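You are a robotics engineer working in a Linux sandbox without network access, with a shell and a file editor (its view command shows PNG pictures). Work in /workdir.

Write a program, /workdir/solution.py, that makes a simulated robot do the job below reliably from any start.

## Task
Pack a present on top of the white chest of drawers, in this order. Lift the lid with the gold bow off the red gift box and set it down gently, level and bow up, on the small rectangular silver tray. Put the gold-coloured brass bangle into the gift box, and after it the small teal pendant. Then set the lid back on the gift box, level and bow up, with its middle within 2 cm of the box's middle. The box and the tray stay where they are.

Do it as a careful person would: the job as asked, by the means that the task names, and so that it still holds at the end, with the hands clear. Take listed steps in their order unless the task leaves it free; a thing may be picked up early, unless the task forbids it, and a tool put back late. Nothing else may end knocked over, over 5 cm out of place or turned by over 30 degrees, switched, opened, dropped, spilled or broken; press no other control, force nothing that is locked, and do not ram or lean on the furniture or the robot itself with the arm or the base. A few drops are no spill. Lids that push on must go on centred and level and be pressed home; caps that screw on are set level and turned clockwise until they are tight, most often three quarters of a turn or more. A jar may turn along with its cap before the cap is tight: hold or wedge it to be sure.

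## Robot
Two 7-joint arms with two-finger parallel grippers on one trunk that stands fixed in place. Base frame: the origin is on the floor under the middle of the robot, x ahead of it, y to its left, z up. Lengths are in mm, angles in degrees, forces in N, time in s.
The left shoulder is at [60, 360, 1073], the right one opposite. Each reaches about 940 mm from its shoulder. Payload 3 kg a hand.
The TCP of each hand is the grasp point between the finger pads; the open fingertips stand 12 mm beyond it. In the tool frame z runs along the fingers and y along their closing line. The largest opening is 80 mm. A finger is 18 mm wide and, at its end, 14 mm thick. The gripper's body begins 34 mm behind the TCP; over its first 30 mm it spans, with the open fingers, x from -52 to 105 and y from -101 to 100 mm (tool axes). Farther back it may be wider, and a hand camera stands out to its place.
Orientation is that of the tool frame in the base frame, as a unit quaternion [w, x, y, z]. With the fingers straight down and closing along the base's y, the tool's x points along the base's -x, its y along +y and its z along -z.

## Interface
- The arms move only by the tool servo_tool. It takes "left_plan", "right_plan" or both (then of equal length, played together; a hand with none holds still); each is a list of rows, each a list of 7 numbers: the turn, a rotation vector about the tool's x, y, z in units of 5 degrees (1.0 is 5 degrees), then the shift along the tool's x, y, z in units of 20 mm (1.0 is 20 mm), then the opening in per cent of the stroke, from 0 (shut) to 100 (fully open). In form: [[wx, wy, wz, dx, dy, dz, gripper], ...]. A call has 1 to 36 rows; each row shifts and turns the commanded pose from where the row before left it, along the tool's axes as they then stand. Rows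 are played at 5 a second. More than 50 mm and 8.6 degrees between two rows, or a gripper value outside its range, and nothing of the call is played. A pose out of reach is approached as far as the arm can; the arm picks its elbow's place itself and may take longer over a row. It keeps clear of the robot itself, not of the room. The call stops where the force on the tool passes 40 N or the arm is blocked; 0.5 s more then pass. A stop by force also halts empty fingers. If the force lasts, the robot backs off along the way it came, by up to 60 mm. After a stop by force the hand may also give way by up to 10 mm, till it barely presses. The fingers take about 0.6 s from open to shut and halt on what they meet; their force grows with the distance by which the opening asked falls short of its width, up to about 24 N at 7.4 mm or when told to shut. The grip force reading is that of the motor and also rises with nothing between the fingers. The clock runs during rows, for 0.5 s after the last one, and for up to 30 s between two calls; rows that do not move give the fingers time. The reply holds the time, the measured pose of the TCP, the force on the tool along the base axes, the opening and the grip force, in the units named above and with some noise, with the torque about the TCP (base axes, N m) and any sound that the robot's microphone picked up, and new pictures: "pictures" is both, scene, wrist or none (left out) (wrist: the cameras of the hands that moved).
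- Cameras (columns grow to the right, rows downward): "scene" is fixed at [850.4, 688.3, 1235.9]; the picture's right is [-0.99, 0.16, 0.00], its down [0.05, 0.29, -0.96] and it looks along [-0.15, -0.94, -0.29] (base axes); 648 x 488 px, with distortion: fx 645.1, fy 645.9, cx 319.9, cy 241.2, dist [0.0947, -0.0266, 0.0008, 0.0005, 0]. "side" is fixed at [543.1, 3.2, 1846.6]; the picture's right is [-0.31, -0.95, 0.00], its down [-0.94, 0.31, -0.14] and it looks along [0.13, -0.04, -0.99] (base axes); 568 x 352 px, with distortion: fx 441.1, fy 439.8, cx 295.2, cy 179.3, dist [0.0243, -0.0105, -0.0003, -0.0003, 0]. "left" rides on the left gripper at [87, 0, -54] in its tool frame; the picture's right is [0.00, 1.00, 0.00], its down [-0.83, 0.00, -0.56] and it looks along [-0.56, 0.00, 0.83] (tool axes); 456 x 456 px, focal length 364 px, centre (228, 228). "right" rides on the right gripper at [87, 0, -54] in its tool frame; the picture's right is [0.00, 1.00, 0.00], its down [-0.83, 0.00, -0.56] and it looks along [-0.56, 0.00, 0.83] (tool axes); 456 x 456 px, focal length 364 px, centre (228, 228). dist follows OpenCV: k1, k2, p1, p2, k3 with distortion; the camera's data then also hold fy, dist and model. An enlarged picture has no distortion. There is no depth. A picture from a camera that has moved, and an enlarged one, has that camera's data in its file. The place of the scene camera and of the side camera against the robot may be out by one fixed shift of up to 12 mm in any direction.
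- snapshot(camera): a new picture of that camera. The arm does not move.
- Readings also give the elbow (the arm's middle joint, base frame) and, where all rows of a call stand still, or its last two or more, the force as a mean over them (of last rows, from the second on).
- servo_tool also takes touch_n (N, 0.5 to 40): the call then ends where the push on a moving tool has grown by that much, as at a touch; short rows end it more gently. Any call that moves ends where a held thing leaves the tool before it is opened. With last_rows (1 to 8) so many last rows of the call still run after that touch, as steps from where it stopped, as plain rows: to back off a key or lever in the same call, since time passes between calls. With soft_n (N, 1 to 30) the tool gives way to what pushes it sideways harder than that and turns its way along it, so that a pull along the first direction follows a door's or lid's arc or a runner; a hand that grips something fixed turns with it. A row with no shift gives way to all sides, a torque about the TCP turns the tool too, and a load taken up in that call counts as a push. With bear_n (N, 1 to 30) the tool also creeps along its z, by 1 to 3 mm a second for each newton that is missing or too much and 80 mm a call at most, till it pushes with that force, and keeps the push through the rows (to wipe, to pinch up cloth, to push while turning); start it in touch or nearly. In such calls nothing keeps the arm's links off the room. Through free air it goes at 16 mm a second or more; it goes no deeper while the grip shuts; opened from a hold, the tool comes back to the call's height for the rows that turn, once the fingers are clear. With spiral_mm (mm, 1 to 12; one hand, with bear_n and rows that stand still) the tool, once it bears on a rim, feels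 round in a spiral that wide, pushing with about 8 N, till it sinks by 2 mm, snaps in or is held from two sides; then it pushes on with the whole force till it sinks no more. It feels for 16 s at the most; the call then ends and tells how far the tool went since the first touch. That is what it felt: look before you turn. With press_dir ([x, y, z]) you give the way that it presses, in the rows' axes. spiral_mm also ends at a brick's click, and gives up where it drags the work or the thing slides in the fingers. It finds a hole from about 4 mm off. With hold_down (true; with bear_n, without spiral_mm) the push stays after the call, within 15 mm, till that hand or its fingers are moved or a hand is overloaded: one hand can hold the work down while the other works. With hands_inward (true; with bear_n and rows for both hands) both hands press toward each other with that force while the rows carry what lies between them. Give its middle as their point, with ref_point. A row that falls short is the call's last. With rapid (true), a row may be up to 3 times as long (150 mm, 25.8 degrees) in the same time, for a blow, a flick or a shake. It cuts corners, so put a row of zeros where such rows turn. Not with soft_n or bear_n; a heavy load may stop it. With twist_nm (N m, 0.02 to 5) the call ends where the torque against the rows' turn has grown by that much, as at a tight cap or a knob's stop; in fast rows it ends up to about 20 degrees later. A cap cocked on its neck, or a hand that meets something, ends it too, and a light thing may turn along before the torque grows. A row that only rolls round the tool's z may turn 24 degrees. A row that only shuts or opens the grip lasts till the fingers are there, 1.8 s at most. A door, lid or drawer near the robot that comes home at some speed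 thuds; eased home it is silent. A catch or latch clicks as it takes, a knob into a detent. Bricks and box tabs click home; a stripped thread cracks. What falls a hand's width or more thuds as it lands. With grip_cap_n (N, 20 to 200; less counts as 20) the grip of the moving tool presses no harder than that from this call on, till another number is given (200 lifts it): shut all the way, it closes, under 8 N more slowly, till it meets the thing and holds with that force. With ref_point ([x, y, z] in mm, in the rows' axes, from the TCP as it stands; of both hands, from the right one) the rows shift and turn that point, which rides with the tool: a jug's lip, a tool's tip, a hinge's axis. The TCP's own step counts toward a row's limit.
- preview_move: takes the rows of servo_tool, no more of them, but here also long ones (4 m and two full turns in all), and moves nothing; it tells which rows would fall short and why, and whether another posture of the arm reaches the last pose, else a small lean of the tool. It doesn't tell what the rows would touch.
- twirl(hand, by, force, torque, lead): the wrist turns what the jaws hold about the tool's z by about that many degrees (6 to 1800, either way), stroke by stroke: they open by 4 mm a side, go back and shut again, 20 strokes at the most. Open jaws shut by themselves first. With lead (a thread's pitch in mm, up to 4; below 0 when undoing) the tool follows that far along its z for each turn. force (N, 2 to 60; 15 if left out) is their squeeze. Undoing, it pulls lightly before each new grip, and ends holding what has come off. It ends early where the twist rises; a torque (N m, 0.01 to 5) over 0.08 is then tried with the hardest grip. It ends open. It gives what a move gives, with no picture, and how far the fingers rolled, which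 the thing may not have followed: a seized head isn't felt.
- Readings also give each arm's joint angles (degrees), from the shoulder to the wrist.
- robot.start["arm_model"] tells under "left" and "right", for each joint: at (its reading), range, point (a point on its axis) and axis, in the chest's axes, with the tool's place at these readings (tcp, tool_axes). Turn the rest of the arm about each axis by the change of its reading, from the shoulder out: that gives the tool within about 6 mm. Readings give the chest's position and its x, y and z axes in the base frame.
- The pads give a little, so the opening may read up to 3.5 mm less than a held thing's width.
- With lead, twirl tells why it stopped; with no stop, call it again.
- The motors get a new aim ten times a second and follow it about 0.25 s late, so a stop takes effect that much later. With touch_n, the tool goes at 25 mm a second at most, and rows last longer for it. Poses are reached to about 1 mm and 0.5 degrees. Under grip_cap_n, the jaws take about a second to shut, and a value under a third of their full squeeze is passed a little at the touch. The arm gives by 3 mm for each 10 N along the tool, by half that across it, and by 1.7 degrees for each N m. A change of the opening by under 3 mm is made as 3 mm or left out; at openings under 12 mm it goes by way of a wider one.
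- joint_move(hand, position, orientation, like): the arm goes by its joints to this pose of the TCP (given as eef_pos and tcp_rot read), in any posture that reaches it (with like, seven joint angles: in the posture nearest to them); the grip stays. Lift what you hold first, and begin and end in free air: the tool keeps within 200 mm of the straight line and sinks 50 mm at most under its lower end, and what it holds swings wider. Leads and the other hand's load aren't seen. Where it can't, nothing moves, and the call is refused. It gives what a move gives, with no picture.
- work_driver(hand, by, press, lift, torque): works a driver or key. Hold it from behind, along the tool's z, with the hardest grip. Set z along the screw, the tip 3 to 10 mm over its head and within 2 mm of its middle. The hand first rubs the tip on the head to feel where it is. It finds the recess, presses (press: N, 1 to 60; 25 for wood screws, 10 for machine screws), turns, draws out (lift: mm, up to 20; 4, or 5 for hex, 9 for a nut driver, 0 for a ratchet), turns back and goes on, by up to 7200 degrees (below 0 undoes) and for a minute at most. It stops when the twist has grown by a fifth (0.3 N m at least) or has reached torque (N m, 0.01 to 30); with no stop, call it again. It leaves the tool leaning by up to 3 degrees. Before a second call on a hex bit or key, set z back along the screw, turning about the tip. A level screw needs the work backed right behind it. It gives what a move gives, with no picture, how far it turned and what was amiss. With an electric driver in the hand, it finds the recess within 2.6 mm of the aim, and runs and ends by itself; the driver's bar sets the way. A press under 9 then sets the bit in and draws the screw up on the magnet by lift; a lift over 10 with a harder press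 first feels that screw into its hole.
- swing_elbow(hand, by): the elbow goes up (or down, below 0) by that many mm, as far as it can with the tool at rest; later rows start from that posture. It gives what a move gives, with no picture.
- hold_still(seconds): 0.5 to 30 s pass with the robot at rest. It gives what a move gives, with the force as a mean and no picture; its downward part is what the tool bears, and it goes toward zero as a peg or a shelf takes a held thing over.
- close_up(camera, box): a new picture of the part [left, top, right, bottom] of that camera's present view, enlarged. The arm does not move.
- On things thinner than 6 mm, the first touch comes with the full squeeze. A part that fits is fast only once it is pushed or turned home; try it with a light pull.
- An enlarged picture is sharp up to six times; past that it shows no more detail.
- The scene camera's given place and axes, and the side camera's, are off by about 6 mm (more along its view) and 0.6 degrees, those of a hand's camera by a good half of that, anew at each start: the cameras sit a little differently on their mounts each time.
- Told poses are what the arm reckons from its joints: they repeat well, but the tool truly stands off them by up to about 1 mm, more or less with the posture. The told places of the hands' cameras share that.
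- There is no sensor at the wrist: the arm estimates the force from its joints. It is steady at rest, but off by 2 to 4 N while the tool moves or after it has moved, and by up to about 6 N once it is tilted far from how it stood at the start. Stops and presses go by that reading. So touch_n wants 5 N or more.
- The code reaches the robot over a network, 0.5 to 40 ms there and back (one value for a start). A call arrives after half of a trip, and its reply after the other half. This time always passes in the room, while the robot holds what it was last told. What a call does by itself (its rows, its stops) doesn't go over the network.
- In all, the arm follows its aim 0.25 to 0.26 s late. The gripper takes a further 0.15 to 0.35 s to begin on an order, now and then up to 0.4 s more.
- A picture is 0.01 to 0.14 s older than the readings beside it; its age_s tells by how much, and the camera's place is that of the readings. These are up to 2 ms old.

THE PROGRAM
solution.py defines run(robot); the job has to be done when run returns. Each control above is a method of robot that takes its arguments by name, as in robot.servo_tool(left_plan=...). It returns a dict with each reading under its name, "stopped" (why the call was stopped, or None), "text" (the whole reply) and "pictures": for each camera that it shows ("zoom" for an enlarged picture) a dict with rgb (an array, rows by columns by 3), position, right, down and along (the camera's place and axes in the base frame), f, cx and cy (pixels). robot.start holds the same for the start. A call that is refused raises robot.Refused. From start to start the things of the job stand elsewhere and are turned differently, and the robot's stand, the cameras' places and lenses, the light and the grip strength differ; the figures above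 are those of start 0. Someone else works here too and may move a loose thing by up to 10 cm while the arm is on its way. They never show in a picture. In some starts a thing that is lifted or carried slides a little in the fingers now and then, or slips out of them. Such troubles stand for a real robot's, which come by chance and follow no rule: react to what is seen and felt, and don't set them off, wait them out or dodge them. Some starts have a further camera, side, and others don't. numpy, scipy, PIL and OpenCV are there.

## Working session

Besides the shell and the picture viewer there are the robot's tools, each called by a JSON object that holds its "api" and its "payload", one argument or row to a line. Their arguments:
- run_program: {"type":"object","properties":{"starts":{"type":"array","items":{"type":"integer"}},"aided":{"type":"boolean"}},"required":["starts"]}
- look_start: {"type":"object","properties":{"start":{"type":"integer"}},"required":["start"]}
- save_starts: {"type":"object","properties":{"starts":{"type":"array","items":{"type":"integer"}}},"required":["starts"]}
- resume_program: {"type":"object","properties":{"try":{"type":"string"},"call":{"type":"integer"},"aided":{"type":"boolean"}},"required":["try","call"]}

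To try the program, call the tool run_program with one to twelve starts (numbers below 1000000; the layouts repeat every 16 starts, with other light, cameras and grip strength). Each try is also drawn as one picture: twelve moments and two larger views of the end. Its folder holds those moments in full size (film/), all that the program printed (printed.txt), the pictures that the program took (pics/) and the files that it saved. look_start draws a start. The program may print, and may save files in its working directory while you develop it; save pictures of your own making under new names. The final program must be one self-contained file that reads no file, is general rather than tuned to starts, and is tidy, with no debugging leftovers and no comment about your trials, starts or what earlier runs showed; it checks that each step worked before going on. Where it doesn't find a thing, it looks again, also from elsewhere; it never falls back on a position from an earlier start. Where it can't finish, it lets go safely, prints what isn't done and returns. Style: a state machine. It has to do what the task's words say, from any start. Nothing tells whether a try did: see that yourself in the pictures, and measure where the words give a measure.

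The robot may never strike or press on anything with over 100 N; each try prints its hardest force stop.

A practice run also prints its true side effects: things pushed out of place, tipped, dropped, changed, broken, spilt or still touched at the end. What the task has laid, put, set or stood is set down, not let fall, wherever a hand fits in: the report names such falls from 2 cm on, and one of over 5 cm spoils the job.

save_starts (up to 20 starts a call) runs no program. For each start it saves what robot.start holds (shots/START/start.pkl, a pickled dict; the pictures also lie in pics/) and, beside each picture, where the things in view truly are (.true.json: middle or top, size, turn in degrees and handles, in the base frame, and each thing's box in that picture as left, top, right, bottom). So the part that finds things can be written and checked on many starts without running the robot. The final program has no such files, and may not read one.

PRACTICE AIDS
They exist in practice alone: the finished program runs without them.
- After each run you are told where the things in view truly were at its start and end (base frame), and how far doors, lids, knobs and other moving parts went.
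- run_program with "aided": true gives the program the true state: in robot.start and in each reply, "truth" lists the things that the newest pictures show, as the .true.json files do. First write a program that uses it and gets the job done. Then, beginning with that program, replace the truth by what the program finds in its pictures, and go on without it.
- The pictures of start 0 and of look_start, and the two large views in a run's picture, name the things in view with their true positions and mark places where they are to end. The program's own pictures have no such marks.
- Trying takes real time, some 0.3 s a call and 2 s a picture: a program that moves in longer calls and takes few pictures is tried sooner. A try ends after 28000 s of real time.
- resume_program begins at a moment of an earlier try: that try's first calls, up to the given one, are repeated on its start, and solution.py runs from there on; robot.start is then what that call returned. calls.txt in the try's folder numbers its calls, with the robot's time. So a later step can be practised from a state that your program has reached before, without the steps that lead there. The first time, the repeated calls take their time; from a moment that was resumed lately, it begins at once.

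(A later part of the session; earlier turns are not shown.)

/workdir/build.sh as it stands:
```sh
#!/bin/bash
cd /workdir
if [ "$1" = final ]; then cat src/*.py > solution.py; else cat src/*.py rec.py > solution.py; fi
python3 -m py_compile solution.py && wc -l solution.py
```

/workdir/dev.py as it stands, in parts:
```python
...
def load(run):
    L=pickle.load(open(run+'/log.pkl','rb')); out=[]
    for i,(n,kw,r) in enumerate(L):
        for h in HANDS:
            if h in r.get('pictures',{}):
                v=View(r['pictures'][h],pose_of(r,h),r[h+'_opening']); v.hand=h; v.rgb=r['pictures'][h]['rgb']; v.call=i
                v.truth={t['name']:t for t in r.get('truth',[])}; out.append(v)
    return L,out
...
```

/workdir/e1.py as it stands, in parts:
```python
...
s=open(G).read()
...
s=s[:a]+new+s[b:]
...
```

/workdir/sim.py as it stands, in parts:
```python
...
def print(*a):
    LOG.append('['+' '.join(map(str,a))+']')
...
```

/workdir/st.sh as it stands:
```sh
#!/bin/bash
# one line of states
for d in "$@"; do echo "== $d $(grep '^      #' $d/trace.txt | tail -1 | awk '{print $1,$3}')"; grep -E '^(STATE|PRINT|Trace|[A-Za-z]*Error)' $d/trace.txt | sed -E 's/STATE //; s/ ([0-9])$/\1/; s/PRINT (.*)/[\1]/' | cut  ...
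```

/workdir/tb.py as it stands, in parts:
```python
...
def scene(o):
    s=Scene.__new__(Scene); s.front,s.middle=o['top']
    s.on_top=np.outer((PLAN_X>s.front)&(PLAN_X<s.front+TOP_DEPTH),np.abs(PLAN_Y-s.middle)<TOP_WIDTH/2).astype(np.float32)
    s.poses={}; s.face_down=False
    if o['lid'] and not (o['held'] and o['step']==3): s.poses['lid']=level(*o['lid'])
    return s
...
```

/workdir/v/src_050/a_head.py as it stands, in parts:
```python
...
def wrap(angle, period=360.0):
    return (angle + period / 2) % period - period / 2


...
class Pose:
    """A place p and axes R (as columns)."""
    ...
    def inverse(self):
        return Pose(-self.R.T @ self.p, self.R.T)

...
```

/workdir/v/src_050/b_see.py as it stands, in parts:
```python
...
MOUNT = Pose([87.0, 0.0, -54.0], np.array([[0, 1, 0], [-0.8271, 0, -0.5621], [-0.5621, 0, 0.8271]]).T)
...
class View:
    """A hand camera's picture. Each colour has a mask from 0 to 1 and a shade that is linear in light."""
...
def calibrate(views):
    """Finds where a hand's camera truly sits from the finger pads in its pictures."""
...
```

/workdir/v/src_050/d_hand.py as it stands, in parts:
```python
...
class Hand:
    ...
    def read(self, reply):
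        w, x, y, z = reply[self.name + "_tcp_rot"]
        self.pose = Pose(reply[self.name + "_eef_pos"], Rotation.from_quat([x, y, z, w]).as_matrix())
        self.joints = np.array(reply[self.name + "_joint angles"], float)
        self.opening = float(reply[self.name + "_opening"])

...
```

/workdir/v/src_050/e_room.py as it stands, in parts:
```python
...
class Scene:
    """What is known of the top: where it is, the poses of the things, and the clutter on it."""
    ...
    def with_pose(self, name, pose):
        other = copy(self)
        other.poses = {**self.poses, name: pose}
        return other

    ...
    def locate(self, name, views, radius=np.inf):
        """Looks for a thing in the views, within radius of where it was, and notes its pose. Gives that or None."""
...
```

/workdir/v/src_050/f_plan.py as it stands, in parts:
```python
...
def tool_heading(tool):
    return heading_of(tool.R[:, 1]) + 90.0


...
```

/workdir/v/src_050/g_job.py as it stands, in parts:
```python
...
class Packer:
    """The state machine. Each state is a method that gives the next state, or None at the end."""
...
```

{"api": "run_program", "payload": {
  "starts": [209,225,241]
}}

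```text
start 209: the program ran to its end; ended at 253 s after 145 calls; force stops 0; side effects: none; picture: runs/051_start209/film.png
truly, at the start (base frame, mm): box lid middle [907.0, -75.0, 892.0], turned 180.0 degrees; silver tray top [644.0, 74.0, 864.0], turned -37.0 degrees; brass bangle middle [984.0, -263.0, 868.0], turned 80.0 degrees; gift box middle [907.0, -75.0, 876.0], turned 180.0 degrees; teal resin pendant middle [620.0, -223.0, 863.0], turned 162.0 degrees; kitchen scale tare button middle [634.0, 225.0, 879.0], slid to -0.0 (shut 0.0, open 2.0); middle left small parts cabinet drawer middle [965.0, 95.0, 1257.0], slid to 0.0 (shut 0.0, open 125.0); bottom left small parts cabinet drawer middle [965.0, 95.0, 1160.0], slid to 0.0 (shut 0.0, open 125.0); rubber stamp middle [779.0, -300.0, 899.0], turned -90.0 degrees; kitchen scale middle [720.0, 280.0, 869.0], turned -90.0 degrees; top left small parts cabinet drawer middle [965.0, 95.0, 1354.0], slid to 0.0 (shut 0.0, open 125.0); silver display tray middle [644.0, 74.0, 864.0], turned -37.0 degrees; middle second small parts cabinet drawer middle [965.0, -2.0, 1257.0], slid to 0.0 (shut 0.0, open 125.0); bottom second small parts cabinet drawer middle [965.0, -2.0, 1160.0], slid to 0.0 (shut 0.0, open 125.0); top second small parts cabinet drawer middle [965.0, -2.0, 1354.0], slid to 0.0 (shut 0.0, open 125.0); ink pad middle [829.0, -420.0, 868.0], turned -90.0 degrees
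truly, at the end (base frame, mm): box lid middle [907.0, -78.0, 892.0], turned 175.0 degrees; silver tray top [644.0, 74.0, 864.0], turned -37.0 degrees; brass bangle middle [906.0, -78.0, 872.0], turned 67.0 degrees; gift box middle [907.0, -78.0, 876.0], turned 175.0 degrees; teal resin pendant middle [906.0, -80.0, 867.0], turned -137.0 degrees; kitchen scale tare button middle [634.0, 225.0, 879.0], slid to -0.0 (shut 0.0, open 2.0); kitchen scale middle [720.0, 280.0, 869.0], turned -90.0 degrees; rubber stamp middle [779.0, -300.0, 899.0], turned -90.0 degrees; ink pad middle [829.0, -420.0, 868.0], turned -90.0 degrees; pencil middle [933.0, -424.0, 949.0], turned -29.0 degrees; pen middle [936.0, -455.0, 935.0], turned 29.0 degrees
truly, parts that move: kitchen scale tare button slides from 0 (shut) to 2 (open) mm: -0 at the start, -0 to -0 on the way, -0 at the end; middle left small parts cabinet drawer slides from 0 (shut) to 125 (open) mm: 0 at the start, 0 to 0 on the way, 0 at the end; bottom left small parts cabinet drawer slides from 0 (shut) to 125 (open) mm: 0 at the start, 0 to 0 on the way, 0 at the end; top left small parts cabinet drawer slides from 0 (shut) to 125 (open) mm: 0 at the start, 0 to 0 on the way, 0 at the end; middle second small parts cabinet drawer slides from 0 (shut) to 125 (open) mm: 0 at the start, 0 to 0 on the way, 0 at the end; bottom second small parts cabinet drawer slides from 0 (shut) to 125 (open) mm: 0 at the start, 0 to 0 on the way, 0 at the end; top second small parts cabinet drawer slides from 0 (shut) to 125 (open) mm: 0 at the start, 0 to 0 on the way, 0 at the end; bottom right small parts cabinet drawer slides from 0 (shut) to 125 (open) mm: 0 at the start, 0 to 0 on the way, 0 at the end
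The present is packed.

start 225: the program ran to its end; ended at 416 s after 175 calls; force stops 0; side effects: none; picture: runs/051_start225/film.png
truly, at the start (base frame, mm): box lid middle [907.0, -75.0, 892.0], turned 180.0 degrees; silver tray top [644.0, 74.0, 864.0], turned -37.0 degrees; brass bangle middle [984.0, -263.0, 868.0], turned 80.0 degrees; gift box middle [907.0, -75.0, 876.0], turned 180.0 degrees; teal resin pendant middle [620.0, -223.0, 863.0], turned 162.0 degrees; kitchen scale tare button middle [634.0, 225.0, 879.0], slid to -0.0 (shut 0.0, open 2.0); silver display tray middle [644.0, 74.0, 864.0], turned -37.0 degrees; kitchen scale middle [720.0, 280.0, 869.0], turned -90.0 degrees; bottom left small parts cabinet drawer middle [965.0, 95.0, 1160.0], slid to 0.0 (shut 0.0, open 125.0); middle left small parts cabinet drawer middle [965.0, 95.0, 1257.0], slid to 0.0 (shut 0.0, open 125.0); bottom second small parts cabinet drawer middle [965.0, -2.0, 1160.0], slid to 0.0 (shut 0.0, open 125.0); middle second small parts cabinet drawer middle [965.0, -2.0, 1257.0], slid to 0.0 (shut 0.0, open 125.0); top left small parts cabinet drawer middle [965.0, 95.0, 1354.0], slid to 0.0 (shut 0.0, open 125.0); rubber stamp middle [779.0, -300.0, 899.0], turned -90.0 degrees; bottom third small parts cabinet drawer middle [965.0, -99.0, 1160.0], slid to 0.0 (shut 0.0, open 125.0); top second small parts cabinet drawer middle [965.0, -2.0, 1354.0], slid to 0.0 (shut 0.0, open 125.0)
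truly, at the end (base frame, mm): box lid middle [644.0, 72.0, 895.0], turned -146.0 degrees; silver tray top [644.0, 74.0, 864.0], turned -37.0 degrees; brass bangle middle [794.0, 1.0, 868.0], turned 62.0 degrees; gift box middle [979.0, -70.0, 876.0], turned 178.0 degrees; teal resin pendant middle [620.0, -223.0, 863.0], turned 162.0 degrees; kitchen scale tare button middle [634.0, 225.0, 879.0], slid to -0.0 (shut 0.0, open 2.0); kitchen scale middle [720.0, 280.0, 869.0], turned -90.0 degrees; rubber stamp middle [779.0, -300.0, 899.0], turned -90.0 degrees; ink pad middle [829.0, -420.0, 868.0], turned -90.0 degrees; pencil middle [933.0, -424.0, 949.0], turned -29.0 degrees; pen middle [936.0, -455.0, 935.0], turned 29.0 degrees
truly, parts that move: kitchen scale tare button slides from 0 (shut) to 2 (open) mm: -0 at the start, -0 to -0 on the way, -0 at the end; bottom left small parts cabinet drawer slides from 0 (shut) to 125 (open) mm: 0 at the start, 0 to 0 on the way, 0 at the end; middle left small parts cabinet drawer slides from 0 (shut) to 125 (open) mm: 0 at the start, 0 to 0 on the way, 0 at the end; bottom second small parts cabinet drawer slides from 0 (shut) to 125 (open) mm: 0 at the start, 0 to 0 on the way, 0 at the end; middle second small parts cabinet drawer slides from 0 (shut) to 125 (open) mm: 0 at the start, 0 to 0 on the way, 0 at the end; top left small parts cabinet drawer slides from 0 (shut) to 125 (open) mm: 0 at the start, 0 to 0 on the way, 0 at the end; bottom third small parts cabinet drawer slides from 0 (shut) to 125 (open) mm: 0 at the start, 0 to 0 on the way, 0 at the end; top second small parts cabinet drawer slides from 0 (shut) to 125 (open) mm: 0 at the start, 0 to 0 on the way, 0 at the end
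No clear way to take the bangle
No clear way to take the bangle
No clear way to take the bangle
No clear way to take the bangle
Not done: the bangle into the box; the pendant into the box; the lid onto the box

start 241: the program ran to its end; ended at 348 s after 224 calls; force stops 0; side effects: none; picture: runs/051_start241/film.png
truly, at the start (base frame, mm): box lid middle [907.0, -75.0, 892.0], turned 180.0 degrees; silver tray top [644.0, 74.0, 864.0], turned -37.0 degrees; brass bangle middle [984.0, -263.0, 868.0], turned 80.0 degrees; gift box middle [907.0, -75.0, 876.0], turned 180.0 degrees; teal resin pendant middle [620.0, -223.0, 863.0], turned 162.0 degrees; kitchen scale tare button middle [634.0, 225.0, 879.0], slid to -0.0 (shut 0.0, open 2.0); silver display tray middle [644.0, 74.0, 864.0], turned -37.0 degrees; kitchen scale middle [720.0, 280.0, 869.0], turned -90.0 degrees; rubber stamp middle [779.0, -300.0, 899.0], turned -90.0 degrees
truly, at the end (base frame, mm): box lid middle [909.0, -76.0, 892.0], turned 178.0 degrees; silver tray top [644.0, 74.0, 864.0], turned -37.0 degrees; brass bangle middle [909.0, -75.0, 872.0], turned 71.0 degrees; gift box middle [908.0, -76.0, 876.0], turned 178.0 degrees; teal resin pendant middle [912.0, -77.0, 867.0], turned -129.0 degrees; kitchen scale tare button middle [634.0, 225.0, 879.0], slid to -0.0 (shut 0.0, open 2.0); kitchen scale middle [720.0, 280.0, 869.0], turned -90.0 degrees; rubber stamp middle [779.0, -300.0, 899.0], turned -90.0 degrees; ink pad middle [829.0, -420.0, 868.0], turned -90.0 degrees; pencil middle [933.0, -424.0, 949.0], turned -29.0 degrees; pen middle [936.0, -455.0, 935.0], turned 29.0 degrees
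truly, parts that move: kitchen scale tare button slides from 0 (shut) to 2 (open) mm: -0 at the start, -0 to -0 on the way, -0 at the end; bottom left small parts cabinet drawer slides from 0 (shut) to 125 (open) mm: 0 at the start, 0 to 0 on the way, 0 at the end; middle left small parts cabinet drawer slides from 0 (shut) to 125 (open) mm: 0 at the start, 0 to 0 on the way, 0 at the end; bottom right small parts cabinet drawer slides from 0 (shut) to 125 (open) mm: 0 at the start, 0 to 0 on the way, 0 at the end; middle right small parts cabinet drawer slides from 0 (shut) to 125 (open) mm: 0 at the start, 0 to 0 on the way, 0 at the end; bottom third small parts cabinet drawer slides from 0 (shut) to 125 (open) mm: 0 at the start, 0 to 0 on the way, 0 at the end; middle third small parts cabinet drawer slides from 0 (shut) to 125 (open) mm: 0 at the start, 0 to 0 on the way, 0 at the end; top left small parts cabinet drawer slides from 0 (shut) to 125 (open) mm: 0 at the start, 0 to 0 on the way, 0 at the end
Setback: stopped in row 5 (right hand): the held thing left the tool; the commanded pose is now the measured one
Lost the pendant
Setback: stopped in row 12 (right hand): the held thing left the tool; the commanded pose is now the measured one
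Lost the lid
Setback: stopped in row 2 (right hand): the held thing left the tool; the commanded pose is now the measured one
Lost the lid
Setback: stopped in row 2 (right hand): the held thing left the tool; the commanded pose is now the measured one
Lost the lid
The present is packed.
```

```bash
cd /workdir && ./st.sh runs/051_start209 runs/051_start225 runs/051_start241 | sed 's/stopped in row [0-9]* (right hand): the held thing left the tool[^]]*/slip/g'; grep -E 'plan |locate box' runs/051_start225/trace.txt | sed -E 's/ +nfit.*//' | cut -c1-80 | head -16; awk '/^STATE approach 3/{f=1} f' runs/051_start241/trace.txt | grep -E 'STATE (grasp|recover|carry|set_down)|locate lid|still_held|STOP|plan ' | sed -E 's/ +nfit.*//; s/ q\[[^]]*\]//' | cut -c1-120 | head -50
```

```text
== runs/051_start209 #145 t=254
survey0 choose0 approach0 grasp0 pick_up0 leave_box0 carry0 set_down0 check0 choose0 approach1 draw_nearer1 choose1 approach1 grasp1 pick_up1 carry1 set_down1 check1 choose1 approach2 choose2 approach2 grasp2 pick_up2 carry2 set_down2 check2 choose2 approach3 grasp3 pick_up3 carry3 set_down3 check3 choose3 finish3 [The present is packed.] 
== runs/051_start225 #175 t=416
survey0 choose0 approach0 grasp0 pick_up0 leave_box0 carry0 set_down0 check0 choose0 approach1 draw_nearer1 choose1 approach1 draw_nearer1 choose1 approach1 grasp1 pick_up1 carry1 carry1 set_aside1 survey1 choose1 [No clear way to take the bangle] survey1 choose1 [No clear way to take the bangle] survey1 choose1 [No clear way to take the bangle] survey1 choose1 [No clear way to take the bangle] survey1 choose1 give_up1 [Not done: the bangle into the box; the pendant into the box; the lid onto the box] 
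== runs/051_start241 #224 t=348
survey0 choose0 approach0 grasp0 pick_up0 leave_box0 carry0 set_down0 check0 choose0 approach1 draw_nearer1 choose1 approach1 grasp1 pick_up1 carry1 set_down1 check1 choose1 approach2 grasp2 pick_up2 carry2 [Setback: slip] search2 choose2 approach2 grasp2 pick_up2 carry2 set_down2 check2 choose2 approach3 grasp3 pick_up3 carry3 [Setback: slip] search3 choose3 approach3 grasp3 pick_up3 carry3 [Setback: slip] search3 choose3 approach3 grasp3 pick_up3 carry3 [Setback: slip] search3 choose3 approach3 grasp3 pick_up3 carry3 set_down3 check3 choose3 finish3 [The present is packed.] 
    plan lid tray right score 22 lean 35 head 3 op 38 back 3
    plan bangle None
    plan bangle box right score -7 lean 35 head 8 op 12 back 2
    plan bangle box right score 1 lean 35 head 30 op 12 back 2
    plan bangle box right score 4 lean 35 head 15 op 12 back 2
    plan bangle box right score 12 lean 30 head 15 op 12 back 2
    plan bangle box right score 12 lean 30 head 15 op 12 back 2
    plan bangle box right score 12 lean 30 head 8 op 12 back 2
    plan bangle box right score 12 lean 30 head 15 op 12 back 2
    plan bangle box right score 13 lean 30 head 15 op 12 back 2
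    plan bangle box right score 12 lean 30 head 15 op 12 back 2
    plan bangle box right score 12 lean 30 head 15 op 12 back 2
    locate box -> [908.8, -75.8, 860.0] yaw -3.2 tilt 0.0
    plan bangle box right score 14 lean 35 head 15 op 12 back 2
    locate box -> [907.7, -75.7, 860.0] yaw -3.1 tilt 0.0
    locate box -> [978.5, -69.5, 860.0] yaw -2.6 tilt 0.0
    locate lid -> [648.4, 72.7, 869.0] yaw 18.6 tilt 0.0
    locate lid -> [648.6, 72.7, 869.0] yaw 18.7 tilt 0.0
STATE grasp 3
    still_held True held [-28.4   0.1  40.5]
STATE carry 3
      #147 r t=254 n=12 [799.6, -71.3, 958.1] op 0.0 F[1, 0, 0] STOP stopped in row 12 (right hand): the held thing left
STATE recover 3
    still_held False held [-28.4   0.1  40.5]
    locate lid -> [791.7, -45.6, 860.0] yaw 13.4 tilt 0.0
    plan lid box right score 26 lean 39 head 17 op 38 back 3
    locate lid -> [791.7, -45.3, 860.0] yaw 13.3 tilt 0.0
    locate lid -> [791.7, -45.7, 860.0] yaw 13.4 tilt 0.0
STATE grasp 3
    still_held True held [-28.2  -0.   39.7]
STATE carry 3
      #167 r t=276 n=2 [789.3, -46.2, 956.2] op 0.0 F[1, 0, 0] STOP stopped in row 2 (right hand): the held thing left t
STATE recover 3
    still_held False held [-28.2  -0.   39.7]
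    locate lid -> [809.1, -36.3, 860.0] yaw 8.9 tilt 0.0
    plan lid box right score 25 lean 39 head 12 op 38 back 3
    locate lid -> [809.0, -36.2, 860.0] yaw 8.9 tilt 0.0
    locate lid -> [809.0, -36.6, 860.0] yaw 9.1 tilt 0.0
STATE grasp 3
    still_held True held [-28.3   0.   40.1]
STATE carry 3
      #187 r t=298 n=2 [805.6, -38.2, 957.2] op 0.0 F[1, 0, 0] STOP stopped in row 2 (right hand): the held thing left t
STATE recover 3
    still_held False held [-28.3   0.   40.1]
    locate lid -> [825.8, -33.3, 876.8] yaw 6.5 tilt 22.6
    plan lid box right score 8 lean 58 head 10 op 38 back 3
    locate lid -> [825.5, -32.5, 877.3] yaw 6.9 tilt 21.5
    locate lid -> [825.2, -32.6, 877.2] yaw 7.0 tilt 21.1
STATE grasp 3
    still_held True held [-24.6   0.8  43.6]
STATE carry 3
    still_held True held [-24.6   0.8  43.5]
STATE set_down 3
    still_held True held [-24.5   0.9  43.6]
      #213 r t=335 n=36 [908.4, -75.5, 915.9] op 17.1 F[0, -1, 3] STOP stopped in row 32 (right hand): the force on the 
    locate lid -> [910.6, -74.9, 866.0] yaw -1.8 tilt 0.0
```

```bash
cd /workdir && cat > t42.py <<'E'
# replays a logged run up to each plan, then perturbs the scene to see the planner's margins
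import os; os.environ['OMP_NUM_THREADS']=os.environ['OPENBLAS_NUM_THREADS']='1'
import pickle,glob,sys,time
exec(''.join(open(f).read() for f in sorted(glob.glob(os.environ.get('SRC','src')+'/*.py'))))
cv2.setNumThreads(1)
class Done(Exception): pass
class Rp:
    class Refused(Exception): pass
    def __init__(s,L): s.L=L; s.k=0; s.start=L[0][2]
    def __getattr__(s,n):
        def f(**kw):
            s.k+=1
            if s.k>=len(s.L): raise Done
            return s.L[s.k][2]
        return f
if __name__=='__main__':
  for run in sys.argv[1:]:
    L=pickle.load(open(run+'/log.pkl','rb')); p=Packer(Rp(L)); out=[]
    bp=best_plan
    def best_plan(scene,hands,name,target,busy=None):
        out.append((name,target,copy(scene).with_pose(name,scene.poses[name]),[(h.name,h.arm,h.joints.copy()) for h in hands],busy and busy.name))
        r=bp(scene,hands,name,target,busy); t=r and scene.poses[name]@r.grip
        print(name,scene.poses[name].p.round(0),'front',scene.front,r and '%s %s %.0f lean %.0f head %.0f'%(r.target,r.hand.name,r.score,180-t.tilt,wrap(tool_heading(t))))
        return r
    try: p.run()
    except Done: pass
    best_plan=bp
    pickle.dump([(n,t,{**sc.__dict__,'poses':{k:(v.p,v.R) for k,v in sc.poses.items()},'failed':[]},[(a,c) for a,b,c in hs],b,L[0][2]['arm_model'],L[0][2]['chest position'],L[0][2]['chest axes']) for n,t,sc,hs,b in out],open('v/plans_%s.pkl'%run[5:],'wb'))
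E
(python3 t42.py runs/051_start209 > v/o1.txt &) ; python3 t42.py runs/051_start241 | head -8; sleep 5; cat v/o1.txt
```

```text
lid [909. -75. 866.] front 572.0 tray right 19 lean 39 head 3
bangle [ 988. -262.  860.] front 572.0 top right 6 lean 45 head -35
bangle [ 936. -177.  860.] front 572.0 box right 4 lean 35 head 15
pendant [ 624. -217.  860.] front 572.0 box right 15 lean 35 head -59
Setback: stopped in row 5 (right hand): the held thing left the tool; the commanded pose is now the measured one
Lost the pendant
pendant [ 663. -187.  860.] front 572.0 box right 15 lean 35 head -55
lid [648.  73. 869.] front 572.0 box right 25 lean 39 head 22
lid [906. -76. 866.] front 570.0 tray right 20 lean 39 head 3
bangle [ 984. -263.  860.] front 570.0 top right 7 lean 45 head -35
bangle [ 935. -177.  860.] front 570.0 box right 4 lean 35 head 7
pendant [ 622. -218.  860.] front 570.0 box right 17 lean 35 head -20
pendant [ 622. -219.  860.] front 570.0 box right 16 lean 35 head -63
lid [644.  73. 869.] front 570.0 box right 25 lean 39 head 18
The present is packed.
```

```bash
cd /workdir && cat > t43.py <<'E'
from t42 import *
import json
run='runs/050_start209/pics/'
def view(n,mount=MOUNT,op=80.0):
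    f=glob.glob(run+'%03d_[lr]*.json'%n if isinstance(n,int) else run+n+'.json')[0]; d=json.load(open(f))
    cam=Pose(d['position'],Rotation.from_matrix(np.array([d['right'],d['down'],d['along']]).T).as_matrix())
    return View({'rgb':cv2.imread(f[:-4]+'png')[...,::-1],'f':d['f'],'cx':d['cx'],'cy':d['cy']},cam@MOUNT.inverse(),op,mount)
L=[view(n) for n in (9,11,14)]; R=[view(n) for n in (19,22,24)]
ml,mr=calibrate([view('000_left')]+L),calibrate([view('000_right')]+R)
if __name__=='__main__':
  sc=Scene(L+R); print(sc.front)
  for n in ("lid","tray","bangle","pendant"): print(n,sc.locate(n,L+R).p.round(1))
  for n in (65,69,74,106,108,112,116,127,129,135,139,141,149,154,158,161,168,177,203,206,209,216,219,221):
    v=view(n,mr,40); t=v.tool; o=[]
    for name in ('bangle','pendant'):
        sc.poses.pop(name,None); r=sc.locate(name,[v]); o.append(r and (r.p.round(0).tolist(),round(wrap(r.yaw))))
    print(n,t.p.round(0),'lean %.0f head %.0f'%(180-t.tilt,wrap(tool_heading(t))),o)
E
python3 t43.py
```

```text
570.0
lid [909.4 -73.9 860. ]
tray [644.  74. 860.]
bangle [ 982.9 -261.6  860. ]
pendant [ 621.8 -216.7  860. ]
65 [ 905. -264.  936.] lean 45 head -35 [([985.0, -263.0, 860.0], 0), None]
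69 [ 944. -291.  896.] lean 45 head -35 [None, None]
74 [ 896. -273.  949.] lean 40 head 6 [([985.0, -189.0, 860.0], 0), None]
106 [ 913. -224.  936.] lean 39 head -10 [([985.0, -189.0, 860.0], 0), None]
108 [ 959. -232.  896.] lean 39 head -10 [([985.0, -189.0, 860.0], 0), None]
112 [ 907. -198.  936.] lean 45 head -30 [([985.0, -190.0, 860.0], 0), None]
116 [ 945. -221.  895.] lean 45 head -30 [([985.0, -190.0, 860.0], 0), None]
127 [ 884. -169.  933.] lean 35 head 15 [([936.0, -162.0, 860.0], 0), None]
129 [ 934. -162.  899.] lean 35 head 15 [([936.0, -161.0, 860.0], 0), None]
135 [ 934. -161.  898.] lean 35 head 15 [([936.0, -161.0, 877.0], 0), None]
139 [828. -83. 927.] lean 35 head 5 [([830.0, -83.0, 906.0], 0), None]
141 [907. -74. 926.] lean 35 head 5 [([909.0, -74.0, 905.0], 0), None]
149 [862. -79. 947.] lean 35 head 6 [([909.0, -76.0, 864.0], 0), None]
154 [ 579. -208.  930.] lean 35 head -13 [None, ([622.0, -219.0, 860.0], -108)]
158 [ 582. -239.  915.] lean 35 head 26 [None, ([623.0, -218.0, 860.0], -109)]
161 [ 623. -218.  895.] lean 35 head 26 [None, ([623.0, -217.0, 860.0], -107)]
168 [ 622. -217.  895.] lean 35 head 27 [None, ([623.0, -216.0, 880.0], -101)]
177 [ 583. -209.  967.] lean 40 head -11 [None, ([622.0, -218.0, 860.0], -107)]
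203 [ 579. -201.  931.] lean 35 head -21 [None, ([622.0, -219.0, 860.0], -107)]
206 [ 600. -178.  930.] lean 35 head -62 [None, ([621.0, -219.0, 860.0], -106)]
209 [ 621. -219.  896.] lean 35 head -62 [None, ([622.0, -220.0, 860.0], -110)]
216 [ 621. -220.  895.] lean 35 head -64 [None, ([621.0, -220.0, 880.0], -107)]
219 [850. -81. 921.] lean 35 head 5 [([909.0, -76.0, 862.0], 0), ([850.0, -81.0, 906.0], -38)]
221 [909. -75. 921.] lean 35 head 5 [([910.0, -75.0, 862.0], 0), ([909.0, -75.0, 906.0], -37)]
```

```bash
cd /workdir && ./build.sh final && diff solution.py v/final_050.py && echo same && wc -l solution.py && diff -r src v/src_050 && echo srcsame
```

```text
1799 solution.py
same
1799 solution.py
srcsame
```

```bash
cd /workdir && sed -n 1,330p solution.py
```

```text
"""Pack a present: lid onto the tray, bangle and pendant into the gift box, lid back on.

Lengths are in mm and angles in degrees, in the base frame unless noted. The hands work with
their cameras on the far side, leaning forward: that reaches under the wall cabinet and lets
the cameras look straight down.
"""
from collections import namedtuple
from copy import copy
from itertools import product

import cv2
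import numpy as np
from scipy import ndimage
from scipy.spatial import cKDTree
from scipy.spatial.transform import Rotation

HANDS = ("left", "right")
SIDE = {"left": 1.0, "right": -1.0}
UP = np.array([0.0, 0.0, 1.0])

# The furniture.
TOP = 860.0
TOP_DEPTH, TOP_WIDTH = 470.0, 930.0
CABINET_BEHIND_FRONT = 306.0
CABINET_UNDERSIDE = TOP + 245.0

# The things. Each has its origin in the middle of its underside.
LID_HALF, LID_HEIGHT, LID_ROUND, LID_BEVEL = 44.5, 29.0, 6.0, 2.5
KNOT_TOP, LOOP_TURN, RIBBON_HALF = 52.0, 7.0, 9.25
LID_SEAT = 6.0
BOX_HALF, BOX_INSIDE, BOX_HEIGHT, BOX_FLOOR = 40.2, 38.7, 32.0, 4.0
TRAY_HALF, TRAY_HEIGHT = (65.0, 45.0), 9.0
RING_OUTSIDE, RING_INSIDE, RING_HEIGHT = 33.6, 31.8, 16.0
DISC_RADIUS, DISC_HEIGHT, FACE_RADIUS, EYE_REACH = 13.0, 5.5, 11.5, 21.0

# The gripper, in its own frame.
STROKE = 80.0
FINGER_HALF, FINGER_TIP, FINGER_THICK = 10.1, 12.0, 14.0
PAD_THICK, PAD_BACK = 9.0, -3.1
PAD_PROFILE = ((10.1, PAD_BACK), (-10.1, PAD_BACK), (10.1, 9.8), (7.9, FINGER_TIP))


# ---------------------------------------------------------------- poses

def turn(vector):
    """The rotation matrix of a rotation vector."""
    return cv2.Rodrigues(np.radians(np.asarray(vector, float)))[0]


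def turn_of(matrix):
    """The rotation vector of a rotation matrix."""
    return Rotation.from_matrix(matrix).as_rotvec(degrees=True)


def wrap(angle, period=360.0):
    return (angle + period / 2) % period - period / 2


def toward(heading):
    return np.array([np.cos(np.radians(heading)), np.sin(np.radians(heading)), 0.0])


def heading_of(vector):
    return float(np.degrees(np.arctan2(vector[1], vector[0])))


def apart(a, b):
    """The level distance between two points."""
    return float(np.hypot(a[0] - b[0], a[1] - b[1]))


class Pose:
    """A place p and axes R (as columns)."""

    def __init__(self, p, R=np.eye(3)):
        self.p, self.R = np.asarray(p, float), R

    def __matmul__(self, other):
        return Pose(self(other.p), self.R @ other.R)

    def __call__(self, points):
        return np.asarray(points) @ self.R.T + self.p

    def inverse(self):
        return Pose(-self.R.T @ self.p, self.R.T)

    def moved(self, shift):
        return Pose(self.p + shift, self.R)

    def at_height(self, z):
        return Pose([self.p[0], self.p[1], z], self.R)

    def steps_to(self, goal, shift, angle):
        """Evenly spaced poses on the straight way to goal, the last being goal."""
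        way, twist = goal.p - self.p, turn_of(self.R.T @ goal.R)
        n = int(np.ceil(max(np.linalg.norm(way) / shift, np.linalg.norm(twist) / angle, 1)))
        return [Pose(self.p + way * k / n, self.R @ turn(twist * k / n)) for k in range(1, n + 1)]

    def is_near(self, other, shift, angle):
        return np.linalg.norm(self.p - other.p) < shift and np.linalg.norm(turn_of(self.R.T @ other.R)) < angle

    @property
    def yaw(self):
        return heading_of(self.R[:, 1]) - 90.0

    @property
    def tilt(self):
        return float(np.degrees(np.arccos(np.clip(self.R[2, 2], -1, 1))))


def level(x, y, z, yaw=0.0):
    return Pose([x, y, z], turn(UP * yaw))


def leaning(heading, lean):
    """Tool axes with the fingers leaning toward heading and the camera on the far side."""
    return turn(UP * heading) @ turn([0, -lean, 0]) @ np.diag([1.0, -1.0, -1.0])


def corners(xs, ys, zs):
    return np.array(list(product(xs, ys, zs)), float)


def circle(radius, z, n=48):
    a = np.linspace(0, 2 * np.pi, n, endpoint=False)
    return np.stack([radius * np.cos(a), radius * np.sin(a), np.full(n, z)], 1)


# ---------------------------------------------------------------- pictures

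CELL = 2.0
PLAN_X, PLAN_Y = np.arange(460.0, 1140.0, CELL), np.arange(-640.0, 640.0, CELL)
MOUNT = Pose([87.0, 0.0, -54.0], np.array([[0, 1, 0], [-0.8271, 0, -0.5621], [-0.5621, 0, 0.8271]]).T)


def ramp(values, low, high):
    return np.clip((values - low) / (high - low), 0, 1).astype(np.float32)


def sample(image, uv):
    """The image's values at the pixels uv, which have the shape (rows, columns, 2)."""
    return cv2.remap(image, uv.astype(np.float32), None, cv2.INTER_LINEAR, borderMode=cv2.BORDER_CONSTANT)


def blank(image, uv, border):
    """Clears the convex hull of the pixels uv, and a border round it."""
    hull = cv2.convexHull(np.round(np.clip(uv, -5000, 5000)).astype(np.int32))
    cv2.fillConvexPoly(image, hull, 0)
    cv2.polylines(image, [hull], True, 0, 2 * border + 1)


class View:
    """A hand camera's picture. Each colour has a mask from 0 to 1 and a shade that is linear in light."""

    def __init__(self, picture, tool, opening, mount=MOUNT):
        self.tool, self.opening = tool, opening
        self.f, self.centre = picture["f"], np.array([picture["cx"], picture["cy"]]) - 0.5
        rgb = cv2.GaussianBlur(np.asarray(picture["rgb"], np.float32), (0, 0), 0.7)
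        r, g, b = cv2.split(rgb / self._white(rgb))
        high, low = np.maximum(np.maximum(r, g), b), np.minimum(np.minimum(r, g), b)
        self.light = (r + g + b) / 3
        red = ramp((r - np.maximum(g, b)) / (r + 0.05), 0.25, 0.55)
        gold = ramp((np.minimum(r, g) - b) / (g + 0.05), 0.12, 0.42)
        teal = ramp((g - r - np.maximum(b - 1.25 * g, 0)) / (g + 0.05), 0.12, 0.4)
        dark = 1 - ramp(self.light, 0.3, 0.6)
        self.mask = {"red": red, "gold": gold, "teal": teal, "dark": dark,
                     "rim": ramp((r - g) / (r + 0.05), 0.05, 0.45) * (1 - gold),
                     "wrap": ramp((r - b) / (r + 0.05), 0.2, 0.55), "ribbon": gold,
                     "thing": np.maximum(ramp((high - low) / (high + 0.05), 0.15, 0.35),
                                         1 - ramp(self.light, 0.3, 0.5))}
        self.shade = {"rim": r - g, "gold": r - b, "wrap": r - b, "ribbon": g - b, "teal": g - r, "dark": -self.light}
        self.aim(mount)

    @staticmethod
    def _white(rgb):
        """The colour of the white top: the usual colour of the light, nearly grey pixels."""
        pixels = rgb[::4, ::4].reshape(-1, 3)
        grey = pixels[pixels.min(1) >= 0.62 * pixels.max(1)]
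        grey = grey if len(grey) > 200 else pixels
        light = grey.sum(1)
        return np.maximum(np.median(grey[light >= 0.6 * np.percentile(light, 90)], 0), 1)

    def aim(self, mount):
        """Sets the camera on this mount and marks the pixels that the fingers leave free."""
        self.camera = self.tool @ mount
        self.free = np.ones(self.light.shape, np.float32)
        inner = self.opening / 2
        tip = corners((-FINGER_HALF, FINGER_HALF), (inner, inner + FINGER_THICK), (PAD_BACK, FINGER_TIP))
        root = np.vstack([corners((-10, 10), (inner + 8, inner + FINGER_THICK), (PAD_BACK,)),
                          corners((-12, 12), (inner + 10, inner + 27), (-22, -34))])
        for part, side in product((tip, root), (1, -1)):
            blank(self.free, self.project(self.tool(part * [1, side, 1])), 3)

    def without(self, points):
        """This view with the convex body round the points out of sight."""
        view = copy(self)
        view.free = self.free.copy()
        blank(view.free, self.project(points), 3)
        return view

    def project(self, points, camera=None):
        camera = camera or self.camera
        local = (points - camera.p) @ camera.R
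        return self.centre + self.f * local[..., :2] / np.maximum(local[..., 2:], 1.0)

    def plan_to_picture(self, z):
        """The homography from (column, row) of the plan at height z to the picture."""
        lens = np.array([[self.f, 0, self.centre[0]], [0, self.f, self.centre[1]], [0, 0, 1]])
        origin = np.array([PLAN_X[0], PLAN_Y[0], z]) - self.camera.p
        return lens @ self.camera.R.T @ np.column_stack([[0, CELL, 0], [CELL, 0, 0], origin])

    def plan(self, image, z):
        """An image of this view as it lies on the level plane at height z: rows are x, columns y."""
        scale = CELL * self.f / max(self.camera.p[2] - z, 1.0)
        if scale > 2.2 and image.dtype == np.float32:
            image = cv2.GaussianBlur(image, (0, 0), min(0.35 * scale, 4.0))
        return cv2.warpPerspective(image, self.plan_to_picture(z), (len(PLAN_Y), len(PLAN_X)),
                                   flags=cv2.INTER_LINEAR | cv2.WARP_INVERSE_MAP)

    def values(self, image, points):
        """An image's values at those of the points that are in sight."""
        uv = self.project(points)[None]
        return sample(image, uv)[sample(self.free, uv) > 0.9]


# ---------------------------------------------------------------- fitting outlines to edges

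# How many pixels from where it is expected an edge is sought, round by round.
NEAR, USUAL, FAR = (5, 3, 2, 2), (12, 8, 5, 3, 2, 2), (30, 22, 16, 12, 8, 5, 3, 2, 2)


class Edge(namedtuple("Edge", "points normals colour")):
    """Points of a body at which a colour ends, with the picture's directions that lead out of it."""

    def where(self, keep):
        return Edge(self.points[keep], self.normals[keep], self.colour)


def outline(vertices, uv, colour, spacing=5.0, hole=False):
    """Points on the outline of a convex body whose vertices lie at uv, with normals away from colour."""
    ring = cv2.convexHull(uv.astype(np.float32), returnPoints=False).ravel()
    ring = np.append(ring, ring[0])
    sides = np.diff(uv[ring], axis=0)
    run = np.concatenate([[0], np.cumsum(np.linalg.norm(sides, axis=1))])
    at = np.linspace(0, run[-1], int(np.clip(run[-1] / spacing, 24, 160)), endpoint=False) + 1e-3
    k = np.searchsorted(run, at) - 1
    length = (run[k + 1] - run[k])[:, None]
    points = vertices[ring[k]] + (vertices[ring[k + 1]] - vertices[ring[k]]) * (at - run[k])[:, None] / length
    normals = sides[k, ::-1] * [1, -1] / length
    return Edge(points, -normals if hole else normals, colour)


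def find_edges(view, colour, uv, normals, reach):
    """How far along each normal the colour ends, and whether it clearly does."""
    t = np.arange(-reach - 3, reach + 3.1, 0.5)
    line = uv[:, None] + t[:, None] * normals[:, None]
    mask, shade = sample(view.mask[colour], line), sample(view.shade[colour], line)
    drop = (mask[:, :-6] - mask[:, 6:]) * (sample(view.free, line)[:, 3:-3] > 0.9)
    best = 3 + np.argmax((drop * np.exp(-0.5 * (t[3:-3] / (reach + 1)) ** 2))[:, 3:-3], 1)
    rows = np.arange(len(uv))[:, None]
    near = best[:, None] + 3 + np.arange(-4, 5)
    slope = np.maximum(shade[rows, near - 1] - shade[rows, near + 1], 1e-4) ** 2
    return (slope * t[near]).sum(1) / slope.sum(1), drop[rows[:, 0], best] > 0.22


def nudged(pose, step):
    return Pose(pose.p + step[:3], turn(step[3:]) @ pose.R)


def fit_pose(pose, views, edges_of, project, spread, reaches):
    """Moves pose until its edges lie on those in the views; spread tells how far it is likely to be off.

    Gives the pose, the share of the edge points in sight that agree with it, and the share in sight.
    """
    first, spread = pose, np.array(spread, float)
    agreed = in_sight = 0.0
    for reach in reaches:
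        rows, gaps, seen, most = [], [], 0, 0.0
        for view in views:
            count = total = 0
            for edge in edges_of(view, pose):
                uv = project(view, pose, edge.points)
                free = sample(view.free, uv[None])[0] > 0.9 if len(uv) else np.zeros(0, bool)
                total, count = total + len(uv), count + free.sum()
                if not free.any():
                    continue
                points, normals, uv = edge.points[free], edge.normals[free], uv[free]
                gap, clear = find_edges(view, edge.colour, uv, normals, reach)
                slopes = [((project(view, nudged(pose, 0.1 * unit), points) - uv) * normals).sum(1) / 0.1
                          for unit in np.eye(6)]
                rows.append(np.array(slopes).T[clear])
                gaps.append(gap[clear])
            seen, most = seen + count, max(most, count / max(total, 1))
        if sum(map(len, gaps)) < 12:
            return pose, 0.0, most
        J, gap = np.vstack(rows), np.concatenate(gaps)
        drift = np.concatenate([pose.p - first.p, turn_of(pose.R @ first.R.T)])
        step, scale = np.zeros(6), max(0.6, reach / 4)
        for _ in range(6):
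            weight = 0.25 / scale ** 2 / (1 + ((gap - J @ step) / scale) ** 2)
            step = np.linalg.solve(J.T @ (J * weight[:, None]) + np.diag(spread ** -2),
                                   J.T @ (weight * gap) - drift / spread ** 2)
        pose = nudged(pose, step)
        agreed, in_sight = float(np.sum(np.abs(gap - J @ step) < 1.5) / seen), most
    return pose, agreed, in_sight


def best_few(found, spacing=12.0, most=5):
    """Of (score, pose), the few best poses that lie apart."""
    poses = []
    for _, pose in sorted(found, key=lambda item: -item[0]):
        if len(poses) < most and all(np.linalg.norm(pose.p - other.p) > spacing for other in poses):
            poses.append(pose)
    return poses


def pad_edges(view, mount):
    """The outlines of both dark finger pads but for their grooved inner faces."""
    edges = []
    for side in (1, -1):
        inner = view.opening / 2
        pad = np.array([(x, side * y, z) for x, z in PAD_PROFILE for y in (inner, inner + PAD_THICK)])
        edge = outline(pad, view.project(pad, mount), "dark", 3.0)
        edges.append(edge.where(np.abs(edge.points[:, 1]) > inner + 2))
    return edges


def calibrate(views):
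    """Finds where a hand's camera truly sits from the finger pads in its pictures."""
    def contrast(mount, edges):
```

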